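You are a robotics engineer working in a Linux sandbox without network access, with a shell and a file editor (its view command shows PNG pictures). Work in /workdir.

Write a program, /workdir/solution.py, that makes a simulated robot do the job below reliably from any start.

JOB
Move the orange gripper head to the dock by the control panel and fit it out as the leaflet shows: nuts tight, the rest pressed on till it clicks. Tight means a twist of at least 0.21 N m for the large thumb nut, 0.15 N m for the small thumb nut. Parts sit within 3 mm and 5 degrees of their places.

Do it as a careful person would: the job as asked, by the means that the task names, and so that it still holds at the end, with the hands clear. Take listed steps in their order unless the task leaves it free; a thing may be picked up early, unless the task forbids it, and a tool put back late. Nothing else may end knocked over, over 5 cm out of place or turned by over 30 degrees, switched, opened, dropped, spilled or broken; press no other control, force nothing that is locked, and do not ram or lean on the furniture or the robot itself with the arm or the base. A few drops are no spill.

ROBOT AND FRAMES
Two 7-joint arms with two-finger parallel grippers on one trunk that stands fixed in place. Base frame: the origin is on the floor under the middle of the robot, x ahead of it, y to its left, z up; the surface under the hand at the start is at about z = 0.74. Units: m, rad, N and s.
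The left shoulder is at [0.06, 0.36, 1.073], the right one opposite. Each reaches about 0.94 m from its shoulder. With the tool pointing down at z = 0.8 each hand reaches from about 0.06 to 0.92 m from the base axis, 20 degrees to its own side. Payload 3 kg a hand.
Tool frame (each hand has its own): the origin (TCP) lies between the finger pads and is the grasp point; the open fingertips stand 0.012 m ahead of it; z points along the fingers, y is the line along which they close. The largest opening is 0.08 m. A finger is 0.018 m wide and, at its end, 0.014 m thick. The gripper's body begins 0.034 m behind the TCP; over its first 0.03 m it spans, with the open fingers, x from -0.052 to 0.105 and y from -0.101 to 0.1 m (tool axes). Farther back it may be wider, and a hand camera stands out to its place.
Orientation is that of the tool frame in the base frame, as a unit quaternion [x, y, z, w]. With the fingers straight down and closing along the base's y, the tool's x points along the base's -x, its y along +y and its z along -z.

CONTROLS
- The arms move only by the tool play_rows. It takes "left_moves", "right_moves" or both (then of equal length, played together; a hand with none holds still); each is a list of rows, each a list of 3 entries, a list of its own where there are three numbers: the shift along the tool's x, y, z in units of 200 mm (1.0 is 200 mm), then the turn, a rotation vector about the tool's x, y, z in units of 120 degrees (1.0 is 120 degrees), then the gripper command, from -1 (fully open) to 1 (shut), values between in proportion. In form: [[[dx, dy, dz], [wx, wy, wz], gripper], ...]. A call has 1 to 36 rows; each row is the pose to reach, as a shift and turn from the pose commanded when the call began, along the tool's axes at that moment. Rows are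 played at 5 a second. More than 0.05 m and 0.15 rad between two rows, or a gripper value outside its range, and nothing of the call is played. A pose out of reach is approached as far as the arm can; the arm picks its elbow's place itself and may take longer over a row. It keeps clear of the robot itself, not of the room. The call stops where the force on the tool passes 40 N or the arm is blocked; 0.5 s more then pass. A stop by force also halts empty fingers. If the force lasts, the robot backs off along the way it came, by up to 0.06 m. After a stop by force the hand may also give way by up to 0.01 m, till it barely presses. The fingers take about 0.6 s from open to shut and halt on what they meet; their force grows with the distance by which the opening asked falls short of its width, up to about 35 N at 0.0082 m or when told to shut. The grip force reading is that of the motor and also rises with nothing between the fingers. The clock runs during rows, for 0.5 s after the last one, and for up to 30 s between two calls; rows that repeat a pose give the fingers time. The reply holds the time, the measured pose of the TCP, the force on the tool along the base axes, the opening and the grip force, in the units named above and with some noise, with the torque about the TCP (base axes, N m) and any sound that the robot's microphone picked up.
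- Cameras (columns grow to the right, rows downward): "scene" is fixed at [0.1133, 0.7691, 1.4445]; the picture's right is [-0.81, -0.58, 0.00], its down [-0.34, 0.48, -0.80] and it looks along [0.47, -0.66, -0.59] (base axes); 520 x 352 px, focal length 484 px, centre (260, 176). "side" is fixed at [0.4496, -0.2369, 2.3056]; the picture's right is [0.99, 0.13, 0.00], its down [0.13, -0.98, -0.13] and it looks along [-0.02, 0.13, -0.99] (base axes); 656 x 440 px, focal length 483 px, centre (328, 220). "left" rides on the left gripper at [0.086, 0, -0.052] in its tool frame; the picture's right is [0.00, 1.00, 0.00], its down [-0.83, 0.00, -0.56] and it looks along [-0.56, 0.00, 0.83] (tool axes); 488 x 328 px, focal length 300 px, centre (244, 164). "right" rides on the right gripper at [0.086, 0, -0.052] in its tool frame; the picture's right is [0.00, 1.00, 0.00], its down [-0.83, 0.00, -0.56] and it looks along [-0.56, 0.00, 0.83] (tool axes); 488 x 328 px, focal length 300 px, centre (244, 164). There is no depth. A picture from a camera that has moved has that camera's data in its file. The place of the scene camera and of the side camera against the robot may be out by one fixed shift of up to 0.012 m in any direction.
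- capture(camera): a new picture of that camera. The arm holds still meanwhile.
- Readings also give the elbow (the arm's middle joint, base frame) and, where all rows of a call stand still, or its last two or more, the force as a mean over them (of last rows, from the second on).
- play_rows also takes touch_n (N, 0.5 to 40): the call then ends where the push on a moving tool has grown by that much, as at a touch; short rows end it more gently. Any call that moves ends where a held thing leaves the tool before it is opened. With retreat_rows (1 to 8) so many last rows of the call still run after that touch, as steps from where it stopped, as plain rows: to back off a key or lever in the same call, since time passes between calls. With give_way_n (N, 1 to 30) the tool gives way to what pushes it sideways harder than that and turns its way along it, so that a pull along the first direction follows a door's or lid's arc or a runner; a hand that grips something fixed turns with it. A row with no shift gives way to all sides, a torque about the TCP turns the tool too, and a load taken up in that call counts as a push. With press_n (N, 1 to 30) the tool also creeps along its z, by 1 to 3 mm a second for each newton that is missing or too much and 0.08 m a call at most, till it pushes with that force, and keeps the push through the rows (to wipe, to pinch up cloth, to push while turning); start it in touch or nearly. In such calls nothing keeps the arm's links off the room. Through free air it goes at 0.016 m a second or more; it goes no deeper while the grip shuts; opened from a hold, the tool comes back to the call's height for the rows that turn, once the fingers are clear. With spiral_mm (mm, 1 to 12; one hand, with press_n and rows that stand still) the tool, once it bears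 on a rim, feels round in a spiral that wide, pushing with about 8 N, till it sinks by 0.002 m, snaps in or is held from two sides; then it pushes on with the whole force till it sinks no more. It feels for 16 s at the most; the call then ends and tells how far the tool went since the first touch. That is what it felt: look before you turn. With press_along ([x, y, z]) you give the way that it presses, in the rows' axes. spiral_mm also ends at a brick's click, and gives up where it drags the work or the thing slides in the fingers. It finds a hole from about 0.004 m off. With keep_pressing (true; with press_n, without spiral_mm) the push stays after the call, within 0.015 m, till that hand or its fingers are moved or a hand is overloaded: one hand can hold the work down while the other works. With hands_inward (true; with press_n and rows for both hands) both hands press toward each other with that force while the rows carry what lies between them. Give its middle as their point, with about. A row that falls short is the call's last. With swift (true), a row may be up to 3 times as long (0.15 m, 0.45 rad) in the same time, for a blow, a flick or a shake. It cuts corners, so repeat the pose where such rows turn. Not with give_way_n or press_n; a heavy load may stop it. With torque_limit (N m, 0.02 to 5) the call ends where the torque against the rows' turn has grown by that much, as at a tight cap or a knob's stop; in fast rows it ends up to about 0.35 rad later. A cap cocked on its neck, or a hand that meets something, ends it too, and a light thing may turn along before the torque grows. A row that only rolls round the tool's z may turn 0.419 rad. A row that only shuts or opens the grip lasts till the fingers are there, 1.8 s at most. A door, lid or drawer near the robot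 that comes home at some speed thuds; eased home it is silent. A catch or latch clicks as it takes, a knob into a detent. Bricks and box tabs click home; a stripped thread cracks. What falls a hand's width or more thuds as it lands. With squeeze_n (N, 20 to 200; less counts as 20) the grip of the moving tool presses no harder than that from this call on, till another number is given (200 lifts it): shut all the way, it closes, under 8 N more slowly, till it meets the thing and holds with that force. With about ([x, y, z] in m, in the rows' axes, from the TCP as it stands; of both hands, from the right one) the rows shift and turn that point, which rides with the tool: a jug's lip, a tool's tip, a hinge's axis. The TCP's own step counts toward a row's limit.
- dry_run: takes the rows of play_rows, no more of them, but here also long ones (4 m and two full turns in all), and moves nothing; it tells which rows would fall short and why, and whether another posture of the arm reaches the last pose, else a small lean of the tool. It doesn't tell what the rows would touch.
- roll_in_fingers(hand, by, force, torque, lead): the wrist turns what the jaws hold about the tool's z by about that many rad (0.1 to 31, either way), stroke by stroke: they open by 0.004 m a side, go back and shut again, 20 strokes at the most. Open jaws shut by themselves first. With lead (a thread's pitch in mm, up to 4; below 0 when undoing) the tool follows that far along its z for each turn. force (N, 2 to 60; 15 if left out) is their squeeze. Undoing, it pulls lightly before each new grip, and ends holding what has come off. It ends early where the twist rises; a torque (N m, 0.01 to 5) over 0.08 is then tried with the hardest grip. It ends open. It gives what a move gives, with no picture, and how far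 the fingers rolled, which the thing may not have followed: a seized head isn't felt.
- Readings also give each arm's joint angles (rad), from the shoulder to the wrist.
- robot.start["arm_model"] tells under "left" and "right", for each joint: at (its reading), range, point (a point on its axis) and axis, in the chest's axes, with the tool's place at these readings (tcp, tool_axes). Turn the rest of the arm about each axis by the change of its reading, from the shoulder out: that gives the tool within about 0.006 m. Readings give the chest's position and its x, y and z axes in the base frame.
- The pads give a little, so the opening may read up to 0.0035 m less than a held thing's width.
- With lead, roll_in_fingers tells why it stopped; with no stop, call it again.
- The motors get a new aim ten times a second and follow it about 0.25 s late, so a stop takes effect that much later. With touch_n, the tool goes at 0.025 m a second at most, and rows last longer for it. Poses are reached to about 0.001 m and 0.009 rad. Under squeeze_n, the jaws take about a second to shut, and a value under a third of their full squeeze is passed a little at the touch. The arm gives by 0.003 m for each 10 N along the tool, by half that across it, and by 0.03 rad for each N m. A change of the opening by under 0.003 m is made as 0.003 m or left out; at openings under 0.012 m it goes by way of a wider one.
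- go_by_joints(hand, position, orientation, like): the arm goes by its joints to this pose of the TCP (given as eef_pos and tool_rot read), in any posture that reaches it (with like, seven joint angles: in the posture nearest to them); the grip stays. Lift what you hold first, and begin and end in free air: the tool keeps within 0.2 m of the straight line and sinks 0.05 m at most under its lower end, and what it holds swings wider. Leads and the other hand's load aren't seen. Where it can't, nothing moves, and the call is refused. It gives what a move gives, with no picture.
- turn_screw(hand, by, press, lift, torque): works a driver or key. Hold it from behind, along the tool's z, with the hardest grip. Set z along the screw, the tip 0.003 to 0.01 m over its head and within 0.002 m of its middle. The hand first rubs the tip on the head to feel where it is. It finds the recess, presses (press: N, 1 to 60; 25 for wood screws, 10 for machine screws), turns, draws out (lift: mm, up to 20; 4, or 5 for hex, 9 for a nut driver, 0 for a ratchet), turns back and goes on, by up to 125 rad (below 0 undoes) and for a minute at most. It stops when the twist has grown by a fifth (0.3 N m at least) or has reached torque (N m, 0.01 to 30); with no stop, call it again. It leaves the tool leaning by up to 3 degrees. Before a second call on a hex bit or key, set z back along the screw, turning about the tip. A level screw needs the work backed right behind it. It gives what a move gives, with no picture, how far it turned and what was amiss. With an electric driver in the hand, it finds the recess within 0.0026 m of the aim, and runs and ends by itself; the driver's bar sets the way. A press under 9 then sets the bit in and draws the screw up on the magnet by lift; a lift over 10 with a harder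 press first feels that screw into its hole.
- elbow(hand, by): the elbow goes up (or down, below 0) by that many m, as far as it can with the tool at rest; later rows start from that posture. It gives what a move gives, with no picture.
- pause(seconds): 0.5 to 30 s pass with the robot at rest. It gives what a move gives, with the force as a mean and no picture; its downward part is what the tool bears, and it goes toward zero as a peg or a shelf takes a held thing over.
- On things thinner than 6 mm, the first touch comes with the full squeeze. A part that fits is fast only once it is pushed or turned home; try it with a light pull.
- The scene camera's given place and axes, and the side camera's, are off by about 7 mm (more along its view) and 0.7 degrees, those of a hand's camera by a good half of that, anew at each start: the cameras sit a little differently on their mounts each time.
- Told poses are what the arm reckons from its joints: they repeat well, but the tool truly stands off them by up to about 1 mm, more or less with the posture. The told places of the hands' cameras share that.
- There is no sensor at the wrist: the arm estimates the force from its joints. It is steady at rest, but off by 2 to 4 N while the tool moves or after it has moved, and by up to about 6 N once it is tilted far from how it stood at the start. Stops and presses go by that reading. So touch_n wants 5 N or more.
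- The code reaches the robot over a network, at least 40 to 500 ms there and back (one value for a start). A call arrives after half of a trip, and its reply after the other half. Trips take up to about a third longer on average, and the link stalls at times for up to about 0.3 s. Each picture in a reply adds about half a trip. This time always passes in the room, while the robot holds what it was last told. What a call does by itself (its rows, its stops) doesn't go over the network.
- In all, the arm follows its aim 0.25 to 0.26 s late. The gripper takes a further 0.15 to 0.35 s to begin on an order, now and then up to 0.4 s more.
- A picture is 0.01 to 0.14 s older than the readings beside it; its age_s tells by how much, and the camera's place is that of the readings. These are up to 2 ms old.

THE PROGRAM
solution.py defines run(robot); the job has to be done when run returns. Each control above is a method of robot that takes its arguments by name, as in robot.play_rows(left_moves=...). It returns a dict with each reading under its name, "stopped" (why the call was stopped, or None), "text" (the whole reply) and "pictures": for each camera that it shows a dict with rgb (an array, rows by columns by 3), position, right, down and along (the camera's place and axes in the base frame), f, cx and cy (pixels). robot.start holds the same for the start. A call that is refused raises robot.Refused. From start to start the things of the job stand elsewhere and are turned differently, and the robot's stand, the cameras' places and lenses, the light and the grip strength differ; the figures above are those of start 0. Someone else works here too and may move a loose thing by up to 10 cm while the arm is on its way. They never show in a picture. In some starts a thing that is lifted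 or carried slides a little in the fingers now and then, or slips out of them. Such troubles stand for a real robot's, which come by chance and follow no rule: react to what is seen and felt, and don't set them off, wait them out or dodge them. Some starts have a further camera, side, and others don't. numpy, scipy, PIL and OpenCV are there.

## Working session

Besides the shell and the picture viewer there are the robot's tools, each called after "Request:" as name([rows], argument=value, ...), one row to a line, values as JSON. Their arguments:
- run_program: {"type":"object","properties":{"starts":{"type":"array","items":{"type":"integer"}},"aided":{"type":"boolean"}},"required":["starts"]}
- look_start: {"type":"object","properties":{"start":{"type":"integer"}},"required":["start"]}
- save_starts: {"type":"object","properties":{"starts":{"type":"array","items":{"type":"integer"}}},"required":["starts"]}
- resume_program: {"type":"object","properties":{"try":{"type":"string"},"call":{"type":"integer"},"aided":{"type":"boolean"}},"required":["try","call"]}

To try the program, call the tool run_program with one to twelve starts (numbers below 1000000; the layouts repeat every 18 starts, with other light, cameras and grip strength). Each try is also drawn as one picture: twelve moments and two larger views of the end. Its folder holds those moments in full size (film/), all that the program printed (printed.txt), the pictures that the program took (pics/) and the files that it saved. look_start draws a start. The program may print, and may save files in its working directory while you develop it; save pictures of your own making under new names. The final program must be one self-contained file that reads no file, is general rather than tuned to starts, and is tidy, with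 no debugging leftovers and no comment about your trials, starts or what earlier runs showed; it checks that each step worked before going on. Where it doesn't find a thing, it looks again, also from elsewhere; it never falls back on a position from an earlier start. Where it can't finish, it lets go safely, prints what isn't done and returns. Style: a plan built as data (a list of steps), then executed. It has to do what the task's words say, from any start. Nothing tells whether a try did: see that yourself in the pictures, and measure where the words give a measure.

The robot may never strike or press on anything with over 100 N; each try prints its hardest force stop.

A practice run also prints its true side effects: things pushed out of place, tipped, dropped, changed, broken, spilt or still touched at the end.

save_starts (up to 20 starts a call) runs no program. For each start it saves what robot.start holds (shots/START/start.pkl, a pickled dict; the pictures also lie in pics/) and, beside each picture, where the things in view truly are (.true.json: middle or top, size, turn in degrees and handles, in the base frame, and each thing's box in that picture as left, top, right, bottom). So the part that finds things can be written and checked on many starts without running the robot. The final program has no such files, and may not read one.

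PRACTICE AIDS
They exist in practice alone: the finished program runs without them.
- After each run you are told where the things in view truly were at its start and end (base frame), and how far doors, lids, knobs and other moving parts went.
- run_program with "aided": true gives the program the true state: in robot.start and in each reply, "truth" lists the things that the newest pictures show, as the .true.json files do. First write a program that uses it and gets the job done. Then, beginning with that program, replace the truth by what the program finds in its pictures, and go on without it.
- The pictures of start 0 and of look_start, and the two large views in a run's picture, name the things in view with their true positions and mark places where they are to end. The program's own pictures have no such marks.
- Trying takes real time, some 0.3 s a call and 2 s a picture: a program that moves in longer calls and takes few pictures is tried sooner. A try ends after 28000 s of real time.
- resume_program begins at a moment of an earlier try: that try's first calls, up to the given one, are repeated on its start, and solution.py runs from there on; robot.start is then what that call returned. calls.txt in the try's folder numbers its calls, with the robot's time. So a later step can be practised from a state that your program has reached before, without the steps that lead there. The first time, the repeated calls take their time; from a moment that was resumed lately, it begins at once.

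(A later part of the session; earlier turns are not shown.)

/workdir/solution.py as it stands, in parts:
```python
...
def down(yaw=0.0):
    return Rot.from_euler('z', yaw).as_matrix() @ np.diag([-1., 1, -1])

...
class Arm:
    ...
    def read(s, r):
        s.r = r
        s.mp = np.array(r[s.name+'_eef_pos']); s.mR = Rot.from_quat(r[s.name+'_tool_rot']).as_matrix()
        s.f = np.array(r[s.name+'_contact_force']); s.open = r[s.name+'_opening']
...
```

View /workdir/tmp/a.png

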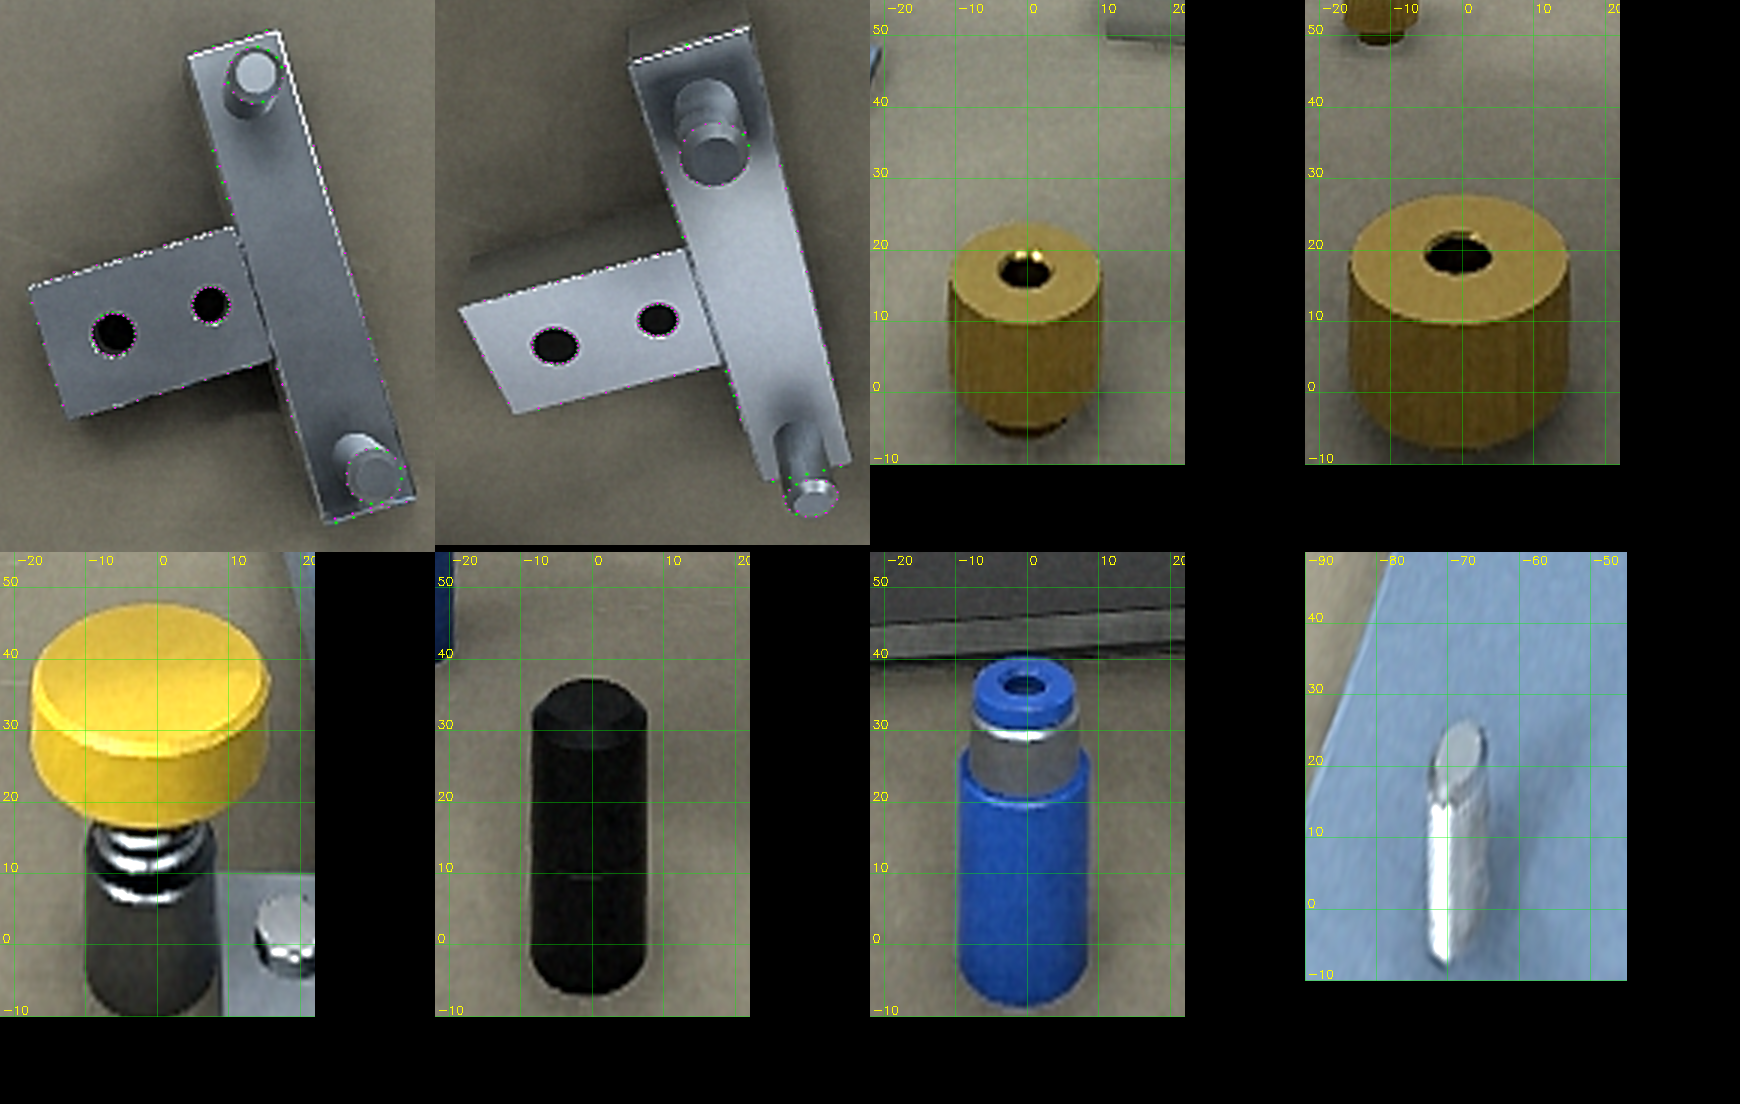

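```bash
cd /workdir; mkdir -p src; cat > src/00_head.py <<'E'
"""Mount the orange gripper head on the dock and fit it out as the leaflet shows.

Both hand cameras are first calibrated on the dock's yellow marks. Every part is
then found by colour, measured by fitting its edges, measured again in the fingers,
and set in its place under force control. Lengths are in metres, angles in radians,
and a pose is a 4 x 4 matrix in the base frame.
"""
import itertools
import math
from dataclasses import dataclass

import cv2
import numpy as np
from scipy.optimize import least_squares
from scipy.spatial.transform import Rotation

TABLE = 0.74
DOCK_TOP = TABLE + 0.020


class Trouble(Exception):
    """An attempt at a step did not work out."""


# ---------------------------------------------------------------- geometry

def pose(position=(0, 0, 0), rotvec=(0, 0, 0)):
    result = np.eye(4)
    result[:3, :3] = Rotation.from_rotvec(np.array(rotvec, float)).as_matrix()
    result[:3, 3] = position
    return result


def level(x, y, z, yaw=0.0):
    return pose((x, y, z), (0, 0, yaw))


def raised(frame, height):
    return level(0, 0, height) @ frame


def at_height(frame, z):
    return raised(frame, z - frame[2, 3])


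def apply(frame, points):
    return np.asarray(points) @ frame[:3, :3].T + frame[:3, 3]


def inverse(frame):
    return np.linalg.inv(frame)


def rotvec_of(frame):
    return Rotation.from_matrix(frame[:3, :3]).as_rotvec()


def yaw_of(frame):
    return math.atan2(-frame[0, 1], frame[1, 1])


def tilt_of(frame):
    """The angle between the frame's z axis and the vertical, up or down."""
    return math.acos(min(1.0, abs(frame[2, 2])))


def wrap(angle, period=2 * math.pi):
    return (angle + period / 2) % period - period / 2


def length(vector):
    return float(np.linalg.norm(vector))


def apart(a, b):
    """The distance between two poses, seen from above."""
    return length(a[:2, 3] - b[:2, 3])


DOWN = pose(rotvec=(0, math.pi, 0))


def tool_at(x, y, z, yaw=0.0, lean=0.0):
    """The tool pointing down; at yaw 0 its camera is on the robot's side and looks ahead."""
    return level(x, y, z, yaw) @ DOWN @ pose(rotvec=(0, lean, 0))

E
cat > src/10_arm.py <<'E'

# ---------------------------------------------------------------- arms

CAMERA_OFFSET = np.array([0.0865, 0.0, -0.0526])
CAMERA_LEAN = 0.5975
CAMERA_ON_TOOL = pose(CAMERA_OFFSET, (0, -CAMERA_LEAN, 0)) @ level(0, 0, 0, math.pi / 2)
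FULL_OPENING = 0.08
SHUT = 0.0
REACH = 0.775
WRIST_RANGE = 2.65
TRAVEL_Z = 0.95


class Arm:
    """One arm with its gripper and its camera."""

    def __init__(self, robot, name):
        self.robot, self.name = robot, name
        self.side = 1 if name == "left" else -1
        self.shoulder = np.array([0.06, 0.36 * self.side])
        self.asked_opening = FULL_OPENING
        self.mount = np.eye(4)
        self.note(robot.start)

    def note(self, reply):
        self.reply = reply
        self.pose = pose(reply[self.name + "_eef_pos"],
                         Rotation.from_quat(reply[self.name + "_tool_rot"]).as_rotvec())
        self.opening = reply[self.name + "_opening"]
        self.force = np.array(reply[self.name + "_contact_force"])
        self.torque = np.array(reply[self.name + "_torque"])
        return reply

    def stretch(self, frame):
        return length(frame[:2, 3] - self.shoulder)

    def bearing(self, frame):
        x, y = frame[:2, 3] - self.shoulder
        return math.atan2(y, x)

    def wrist(self, tool):
        """How far this pose turns the wrist from the middle of its range."""
        return wrap(yaw_of(tool) - self.bearing(tool) + self.side * math.pi / 4)

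    def reaches(self, tool):
        return self.stretch(tool) <= REACH and abs(self.wrist(tool)) <= WRIST_RANGE

    def rows(self, steps, **options):
        """Play steps, each a pose relative to the commanded one and an opening."""
        rows = [[(step[:3, 3] / 0.2).tolist(), (rotvec_of(step) / math.radians(120)).tolist(),
                 1 - 2 * float(opening) / FULL_OPENING] for step, opening in steps]
        self.asked_opening = steps[-1][1]
        return self.note(self.robot.play_rows(**{self.name + "_moves": rows}, **options))

    def path(self, goal, stride):
        """Poses on the straight line to goal, the wrist turning the way that its range allows."""
        start = self.pose
        shift = goal[:3, 3] - start[:3, 3]
        swing = (self.wrist(goal) + self.bearing(goal)) - (self.wrist(start) + self.bearing(start))
        if abs(wrap(swing)) < 0.2 and abs(self.wrist(goal)) > WRIST_RANGE:
            swing = wrap(swing)
        rest = rotvec_of(inverse(level(0, 0, 0, swing) @ start) @ goal)
        count = max(1, math.ceil(length(shift) / stride), math.ceil((abs(swing) + length(rest)) / 0.135))
        poses = []
        for part in np.arange(1, count + 1) / count:
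            frame = level(0, 0, 0, swing * part) @ start @ pose(rotvec=rest * part)
            frame[:3, 3] = start[:3, 3] + shift * part
            poses.append(frame)
        return poses

    def move(self, goal, opening=None, stride=0.04, hold=0, **options):
        """Move in a straight line; tells whether the way was free."""
        opening = self.asked_opening if opening is None else opening
        while True:
            poses = self.path(goal, stride)
            turning = length(rotvec_of(inverse(poses[0]) @ self.pose)) * len(poses)
            most = 20 if turning > 2.8 else 36 - hold
            back = inverse(self.pose)
            batch = poses[:most] + [goal] * (hold if len(poses) <= most else 0)
            if self.rows([(back @ frame, opening) for frame in batch], **options)["stopped"]:
                return False
            if len(poses) <= most or apart(self.pose, batch[-1]) > 0.02:
                return True

    def settle(self, goal, within=0.0004):
        """Move to goal and take out what the arm falls short by."""
        for _ in range(5):
            if not self.move(goal, stride=0.02, hold=1):
                raise Trouble("the hand met something")
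            error = inverse(goal) @ self.pose
            if length(error[:2, 3]) < within and abs(error[2, 3]) < 0.001 and length(rotvec_of(error)) < 0.006:
                return
        if length(error[:3, 3]) > 0.002 or length(rotvec_of(error)) > 0.02:
            raise Trouble("the hand cannot get there")

    def travel(self, goal, opening=None, height=TRAVEL_Z):
        """Go up, over everything on the bench, and down to goal."""
        stops = []
        if self.pose[2, 3] < height - 0.005:
            stops.append((at_height(self.pose, height), None))
        if goal[2, 3] < height - 0.005:
            stops.append((at_height(goal, height), opening))
        for frame, width in stops + [(goal, opening)]:
            if not self.move(frame, width):
                raise Trouble("the hand met something")

    def park(self):
        self.travel(tool_at(0.36, 0.5 * self.side, 1.05))

    def grip(self, opening, **options):
        return self.rows([(np.eye(4), opening)] * 2, **options)

    def aimed_at(self, point, distance, yaw, lean):
        """The tool pose whose camera has the point in its middle, pulled within reach."""
        tool = tool_at(0, 0, 0, yaw, lean)
        tool[:3, 3] = np.asarray(point) - apply(tool @ CAMERA_ON_TOOL, (0, 0, distance))
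        return self.within_reach(tool)

    def within_reach(self, tool):
        wrist = tool @ level(0, 0, -0.2)
        excess = max(0.0, self.stretch(wrist) - (REACH - 0.02))
        bearing = self.bearing(wrist)
        return level(-excess * math.cos(bearing), -excess * math.sin(bearing), 0) @ tool

    def look(self):
        return Shot(self.robot.capture(camera=self.name)["pictures"][self.name], self)

E
cat > src/20_vision.py <<'E'

# ---------------------------------------------------------------- pictures

class Shot:
    """A hand camera's picture, with the pose of the tool that it was taken from."""

    def __init__(self, picture, arm):
        self.arm, self.opening = arm, arm.opening
        self.rgb = np.asarray(picture["rgb"], np.float32)
        self.focal = picture["f"]
        self.centre = np.array([picture["cx"], picture["cy"]]) - 0.5
        axes = np.column_stack([picture["right"], picture["down"], picture["along"]])
        self.tool = pose(rotvec=Rotation.from_matrix(axes).as_rotvec()) @ inverse(CAMERA_ON_TOOL)
        self.tool[:3, 3] = arm.pose[:3, 3]

    @property
    def camera(self):
        return self.tool @ CAMERA_ON_TOOL @ self.arm.mount

    def project(self, points):
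        camera = self.camera
        local = (np.asarray(points) - camera[:3, 3]) @ camera[:3, :3]
        return self.centre + self.focal * local[..., :2] / np.maximum(local[..., 2:], 1e-3)

    def rays(self, pixels):
        flat = (np.asarray(pixels, float) - self.centre) / self.focal
        return np.concatenate([flat, np.ones_like(flat[..., :1])], -1) @ self.camera[:3, :3].T

    def on_plane(self, pixels, z):
        rays, origin = self.rays(pixels), self.camera[:3, 3]
        return origin + rays * (z - origin[2]) / np.minimum(rays[..., 2:], -1e-3)

E
cat > dev/rec.py <<'E'

import pickle as _pk, time as _time
class Recorder:
    def __init__(s, robot, verbose=False):
        s._r=robot; s.start=robot.start; s.Refused=robot.Refused; s.n=0; s.f=open('log.pkl','wb'); s.verbose=verbose
        _pk.dump(('start',{},robot.start),s.f)
    def __getattr__(s,name):
        fn=getattr(s._r,name)
        def call(**kw):
            r=fn(**kw); s.n+=1; _pk.dump((name,kw,r),s.f); s.f.flush()
            if 't' in r: s.t=r['t']
            s.last=r
            return r
        return call
E
cat > dev/e4.py <<'E'
SURVEY={'left':[(0.68,0.32),(0.45,0.32)],'right':[(0.42,-0.05),(0.58,-0.05),(0.74,-0.05),(0.76,-0.36),(0.60,-0.38),(0.42,-0.38)]}
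def run(robot):
    t0=_time.time()
    robot=Recorder(robot)
    for name in ('left','right'):
        a=Arm(robot,name)
        for x,y in SURVEY[name]:
            g=a.aimed_at((x,y,TABLE),0.36,0,CAMERA_LEAN)
            a.travel(g); a.look()
            e=inverse(g)@a.pose
            if length(e[:3,3])>.002: print(name,x,y,e[:3,3].round(4),rotvec_of(e).round(3))
        a.park()
    print(robot.t,_time.time()-t0)
E
cat src/00*.py src/10*.py src/20*.py dev/rec.py dev/e4.py > solution.py; python3 -c "
exec(open('solution.py').read()); print(CAMERA_ON_TOOL.round(3))"
```

```text
[[ 0.    -0.827 -0.563  0.086]
 [ 1.     0.     0.     0.   ]
 [ 0.    -0.563  0.827 -0.053]
 [ 0.     0.     0.     1.   ]]
```

Request:
run_program(starts=[18,19,20,21,22,23], aided=true)

```text
start 18: the program ran to its end; ended at 30 s after 18 calls; force stops 0; side effects: none; picture: runs/006_start18/film.png
truly, at the start (base frame, m): orange gripper head middle [0.412, 0.198, 0.795], turned 31.0 degrees; gripper finger middle [0.629, -0.243, 0.754], turned 71.0 degrees; gripper finger middle [0.563, -0.459, 0.754], turned 64.0 degrees; large thumb nut middle [0.33, -0.229, 0.75], turned 118.0 degrees; large thumb nut middle [0.381, -0.331, 0.75], turned 168.0 degrees; small thumb nut middle [0.528, -0.267, 0.749], turned 7.0 degrees; small thumb nut middle [0.463, -0.372, 0.749], turned 95.0 degrees; yellow part pusher middle [0.375, -0.004, 0.76], turned 165.0 degrees; black finger tip middle [0.463, -0.507, 0.757], turned -161.0 degrees; black finger tip middle [0.443, -0.265, 0.757], turned 82.0 degrees; black finger tip middle [0.404, -0.122, 0.757], turned 124.0 degrees; black finger tip middle [0.56, -0.558, 0.757], turned -89.0 degrees; blue air coupling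 middle [0.636, -0.438, 0.757], turned 41.0 degrees; blue air coupling middle [0.793, -0.269, 0.757], turned 155.0 degrees; leaflet middle [0.82, 0.266, 0.873], turned -103.0 degrees
truly, at the end (base frame, m): orange gripper head middle [0.412, 0.198, 0.795], turned 31.0 degrees; gripper finger middle [0.629, -0.243, 0.754], turned 71.0 degrees; gripper finger middle [0.563, -0.459, 0.754], turned 64.0 degrees; large thumb nut middle [0.33, -0.229, 0.75], turned 118.0 degrees; large thumb nut middle [0.381, -0.331, 0.75], turned 168.0 degrees; small thumb nut middle [0.528, -0.267, 0.749], turned 7.0 degrees; small thumb nut middle [0.463, -0.372, 0.749], turned 95.0 degrees; yellow part pusher middle [0.375, -0.004, 0.76], turned 165.0 degrees; black finger tip middle [0.463, -0.507, 0.757], turned -161.0 degrees; black finger tip middle [0.443, -0.265, 0.757], turned 82.0 degrees; black finger tip middle [0.404, -0.122, 0.757], turned 124.0 degrees; black finger tip middle [0.56, -0.558, 0.757], turned -89.0 degrees; blue air coupling middle [0.636, -0.438, 0.757], turned 41.0 degrees; blue air coupling middle [0.793, -0.269, 0.757], turned 155.0 degrees
29.7 34.254197120666504

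start 19: the program ran to its end; ended at 27 s after 18 calls; force stops 0; side effects: none; picture: runs/006_start19/film.png
truly, at the start (base frame, m): orange gripper head middle [0.483, 0.422, 0.794], turned -20.0 degrees; gripper finger middle [0.633, -0.101, 0.754], turned -163.0 degrees; gripper finger middle [0.673, -0.272, 0.754], turned 154.0 degrees; large thumb nut middle [0.442, -0.075, 0.75], turned -129.0 degrees; large thumb nut middle [0.356, -0.049, 0.75], turned -171.0 degrees; small thumb nut middle [0.46, -0.156, 0.749], turned -73.0 degrees; small thumb nut middle [0.597, -0.221, 0.749], turned -78.0 degrees; yellow part pusher middle [0.438, 0.215, 0.76], turned 32.0 degrees; black finger tip middle [0.424, -0.505, 0.757], turned -40.0 degrees; black finger tip middle [0.653, -0.186, 0.757], turned -12.0 degrees; black finger tip middle [0.621, -0.377, 0.757], turned 136.0 degrees; black finger tip middle [0.555, -0.395, 0.757], turned 28.0 degrees; blue air coupling middle [0.49, -0.196, 0.757], turned -96.0 degrees; blue air coupling middle [0.502, -0.329, 0.757], turned -177.0 degrees; leaflet middle [0.826, 0.391, 0.873], turned -100.0 degrees; notebook middle [0.85, -0.3, 0.746], turned -82.0 degrees
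truly, at the end (base frame, m): orange gripper head middle [0.483, 0.422, 0.794], turned -20.0 degrees; gripper finger middle [0.633, -0.101, 0.754], turned -163.0 degrees; gripper finger middle [0.673, -0.272, 0.754], turned 154.0 degrees; large thumb nut middle [0.442, -0.075, 0.75], turned -129.0 degrees; large thumb nut middle [0.356, -0.049, 0.75], turned -171.0 degrees; small thumb nut middle [0.46, -0.156, 0.749], turned -73.0 degrees; small thumb nut middle [0.597, -0.221, 0.749], turned -78.0 degrees; yellow part pusher middle [0.438, 0.215, 0.76], turned 32.0 degrees; black finger tip middle [0.424, -0.505, 0.757], turned -40.0 degrees; black finger tip middle [0.653, -0.186, 0.757], turned -12.0 degrees; black finger tip middle [0.621, -0.377, 0.757], turned 136.0 degrees; black finger tip middle [0.555, -0.395, 0.757], turned 28.0 degrees; blue air coupling middle [0.49, -0.196, 0.757], turned -96.0 degrees; blue air coupling middle [0.502, -0.329, 0.757], turned -177.0 degrees
26.3 29.91516637802124

start 20: the program ran to its end; ended at 18 s after 18 calls; force stops 0; side effects: none; picture: runs/006_start20/film.png
truly, at the start (base frame, m): orange gripper head middle [0.515, 0.368, 0.793], turned 29.0 degrees; gripper finger middle [0.757, -0.306, 0.754], turned -2.0 degrees; gripper finger middle [0.61, -0.345, 0.754], turned 143.0 degrees; large thumb nut middle [0.436, -0.068, 0.75], turned -62.0 degrees; large thumb nut middle [0.59, -0.228, 0.75], turned -109.0 degrees; small thumb nut middle [0.737, 0.014, 0.749], turned 36.0 degrees; small thumb nut middle [0.583, -0.031, 0.749], turned -42.0 degrees; yellow part pusher middle [0.463, 0.187, 0.76], turned 72.0 degrees; black finger tip middle [0.764, -0.07, 0.757], turned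 -33.0 degrees; black finger tip middle [0.628, -0.075, 0.757], turned 129.0 degrees; black finger tip middle [0.806, -0.177, 0.757], turned 21.0 degrees; black finger tip middle [0.665, -0.083, 0.757], turned -177.0 degrees; blue air coupling middle [0.521, -0.304, 0.757], turned 105.0 degrees; blue air coupling middle [0.621, -0.132, 0.757], turned 72.0 degrees; leaflet middle [0.926, 0.435, 0.873], turned -103.0 degrees
truly, at the end (base frame, m): orange gripper head middle [0.515, 0.368, 0.793], turned 29.0 degrees; gripper finger middle [0.757, -0.306, 0.754], turned -2.0 degrees; gripper finger middle [0.61, -0.345, 0.754], turned 143.0 degrees; large thumb nut middle [0.436, -0.068, 0.75], turned -62.0 degrees; large thumb nut middle [0.59, -0.228, 0.75], turned -109.0 degrees; small thumb nut middle [0.737, 0.014, 0.749], turned 36.0 degrees; small thumb nut middle [0.583, -0.031, 0.749], turned -42.0 degrees; yellow part pusher middle [0.463, 0.187, 0.76], turned 72.0 degrees; black finger tip middle [0.764, -0.07, 0.757], turned -33.0 degrees; black finger tip middle [0.628, -0.075, 0.757], turned 129.0 degrees; black finger tip middle [0.806, -0.177, 0.757], turned 21.0 degrees; black finger tip middle [0.665, -0.083, 0.757], turned -177.0 degrees; blue air coupling middle [0.521, -0.304, 0.757], turned 105.0 degrees; blue air coupling middle [0.621, -0.132, 0.757], turned 72.0 degrees
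17.9 23.04876399040222

start 21: the program ran to its end; ended at 18 s after 18 calls; force stops 0; side effects: none; picture: runs/006_start21/film.png
truly, at the start (base frame, m): orange gripper head middle [0.466, 0.522, 0.794], turned 63.0 degrees; gripper finger middle [0.594, -0.066, 0.754], turned -9.0 degrees; gripper finger middle [0.422, -0.07, 0.754], turned -73.0 degrees; large thumb nut middle [0.331, 0.004, 0.75], turned -1.0 degrees; large thumb nut middle [0.397, -0.163, 0.75], turned 119.0 degrees; small thumb nut middle [0.457, -0.005, 0.749], turned -100.0 degrees; small thumb nut middle [0.531, -0.137, 0.749], turned -160.0 degrees; yellow part pusher middle [0.412, 0.256, 0.76], turned 28.0 degrees; black finger tip middle [0.375, -0.265, 0.757], turned -125.0 degrees; black finger tip middle [0.327, -0.24, 0.757], turned 21.0 degrees; black finger tip middle [0.487, -0.328, 0.757], turned 104.0 degrees; black finger tip middle [0.537, -0.253, 0.757], turned -64.0 degrees; blue air coupling middle [0.621, -0.211, 0.757], turned 61.0 degrees; blue air coupling middle [0.628, 0.063, 0.757], turned 141.0 degrees; leaflet middle [0.801, 0.457, 0.873], turned -91.0 degrees; notebook middle [0.8, -0.2, 0.746], turned -82.0 degrees
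truly, at the end (base frame, m): orange gripper head middle [0.466, 0.522, 0.794], turned 63.0 degrees; gripper finger middle [0.594, -0.066, 0.754], turned -9.0 degrees; gripper finger middle [0.422, -0.07, 0.754], turned -73.0 degrees; large thumb nut middle [0.331, 0.004, 0.75], turned -1.0 degrees; large thumb nut middle [0.397, -0.163, 0.75], turned 119.0 degrees; small thumb nut middle [0.457, -0.005, 0.749], turned -100.0 degrees; small thumb nut middle [0.531, -0.137, 0.749], turned -160.0 degrees; yellow part pusher middle [0.412, 0.256, 0.76], turned 28.0 degrees; black finger tip middle [0.375, -0.265, 0.757], turned -125.0 degrees; black finger tip middle [0.327, -0.24, 0.757], turned 21.0 degrees; black finger tip middle [0.487, -0.328, 0.757], turned 104.0 degrees; black finger tip middle [0.537, -0.253, 0.757], turned -64.0 degrees; blue air coupling middle [0.621, -0.211, 0.757], turned 61.0 degrees; blue air coupling middle [0.628, 0.063, 0.757], turned 141.0 degrees
18.4 23.703686237335205

start 22: the program ran to its end; ended at 21 s after 18 calls; force stops 0; side effects: none; picture: runs/006_start22/film.png
truly, at the start (base frame, m): orange gripper head middle [0.638, 0.252, 0.792], turned 7.0 degrees; gripper finger middle [0.588, -0.271, 0.754], turned 46.0 degrees; gripper finger middle [0.6, -0.424, 0.754], turned 132.0 degrees; large thumb nut middle [0.412, -0.156, 0.75], turned -63.0 degrees; large thumb nut middle [0.388, -0.219, 0.75], turned 33.0 degrees; small thumb nut middle [0.584, -0.083, 0.749], turned 134.0 degrees; small thumb nut middle [0.505, -0.159, 0.749], turned -89.0 degrees; yellow part pusher middle [0.701, 0.078, 0.76], turned -121.0 degrees; black finger tip middle [0.422, -0.362, 0.757], turned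 -106.0 degrees; black finger tip middle [0.663, -0.275, 0.757], turned 110.0 degrees; black finger tip middle [0.692, -0.375, 0.757], turned 27.0 degrees; black finger tip middle [0.42, 0.043, 0.757], turned 121.0 degrees; blue air coupling middle [0.465, -0.223, 0.757], turned -146.0 degrees; blue air coupling middle [0.68, -0.111, 0.757], turned -45.0 degrees; notebook middle [0.9, -0.3, 0.746], turned -82.0 degrees; two-way radio middle [0.95, -0.46, 0.832], turned -105.0 degrees
truly, at the end (base frame, m): orange gripper head middle [0.638, 0.252, 0.792], turned 7.0 degrees; gripper finger middle [0.588, -0.271, 0.754], turned 46.0 degrees; gripper finger middle [0.6, -0.424, 0.754], turned 132.0 degrees; large thumb nut middle [0.412, -0.156, 0.75], turned -63.0 degrees; large thumb nut middle [0.388, -0.219, 0.75], turned 33.0 degrees; small thumb nut middle [0.584, -0.083, 0.749], turned 134.0 degrees; small thumb nut middle [0.505, -0.159, 0.749], turned -89.0 degrees; yellow part pusher middle [0.701, 0.078, 0.76], turned -121.0 degrees; black finger tip middle [0.422, -0.362, 0.757], turned -106.0 degrees; black finger tip middle [0.663, -0.275, 0.757], turned 110.0 degrees; black finger tip middle [0.692, -0.375, 0.757], turned 27.0 degrees; black finger tip middle [0.42, 0.043, 0.757], turned 121.0 degrees; blue air coupling middle [0.465, -0.223, 0.757], turned -146.0 degrees; blue air coupling middle [0.68, -0.111, 0.757], turned -45.0 degrees
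20.6 26.18746304512024

start 23: the program ran to its end; ended at 22 s after 18 calls; force stops 0; side effects: none; picture: runs/006_start23/film.png
truly, at the start (base frame, m): orange gripper head middle [0.638, 0.281, 0.791], turned -110.0 degrees; gripper finger middle [0.648, -0.101, 0.754], turned -58.0 degrees; gripper finger middle [0.605, -0.244, 0.754], turned -100.0 degrees; large thumb nut middle [0.546, -0.051, 0.75], turned 89.0 degrees; large thumb nut middle [0.436, -0.142, 0.75], turned 159.0 degrees; small thumb nut middle [0.442, -0.01, 0.749], turned 12.0 degrees; small thumb nut middle [0.503, -0.098, 0.749], turned -32.0 degrees; yellow part pusher middle [0.413, 0.435, 0.76], turned 71.0 degrees; black finger tip middle [0.452, -0.212, 0.757], turned 171.0 degrees; black finger tip middle [0.543, -0.312, 0.757], turned 148.0 degrees; black finger tip middle [0.438, 0.048, 0.757], turned 72.0 degrees; black finger tip middle [0.448, -0.423, 0.757], turned 176.0 degrees; blue air coupling middle [0.654, -0.316, 0.757], turned -27.0 degrees; blue air coupling middle [0.524, -0.238, 0.757], turned -74.0 degrees
truly, at the end (base frame, m): orange gripper head middle [0.638, 0.281, 0.791], turned -110.0 degrees; gripper finger middle [0.648, -0.101, 0.754], turned -58.0 degrees; gripper finger middle [0.605, -0.244, 0.754], turned -100.0 degrees; large thumb nut middle [0.546, -0.051, 0.75], turned 89.0 degrees; large thumb nut middle [0.436, -0.142, 0.75], turned 159.0 degrees; small thumb nut middle [0.442, -0.01, 0.749], turned 12.0 degrees; small thumb nut middle [0.503, -0.098, 0.749], turned -32.0 degrees; yellow part pusher middle [0.413, 0.435, 0.76], turned 71.0 degrees; black finger tip middle [0.452, -0.212, 0.757],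 turned 171.0 degrees; black finger tip middle [0.543, -0.312, 0.757], turned 148.0 degrees; black finger tip middle [0.438, 0.048, 0.757], turned 72.0 degrees; black finger tip middle [0.448, -0.423, 0.757], turned 176.0 degrees; blue air coupling middle [0.654, -0.316, 0.757], turned -27.0 degrees; blue air coupling middle [0.524, -0.238, 0.757], turned -74.0 degrees
22.0 26.90534734725952
```

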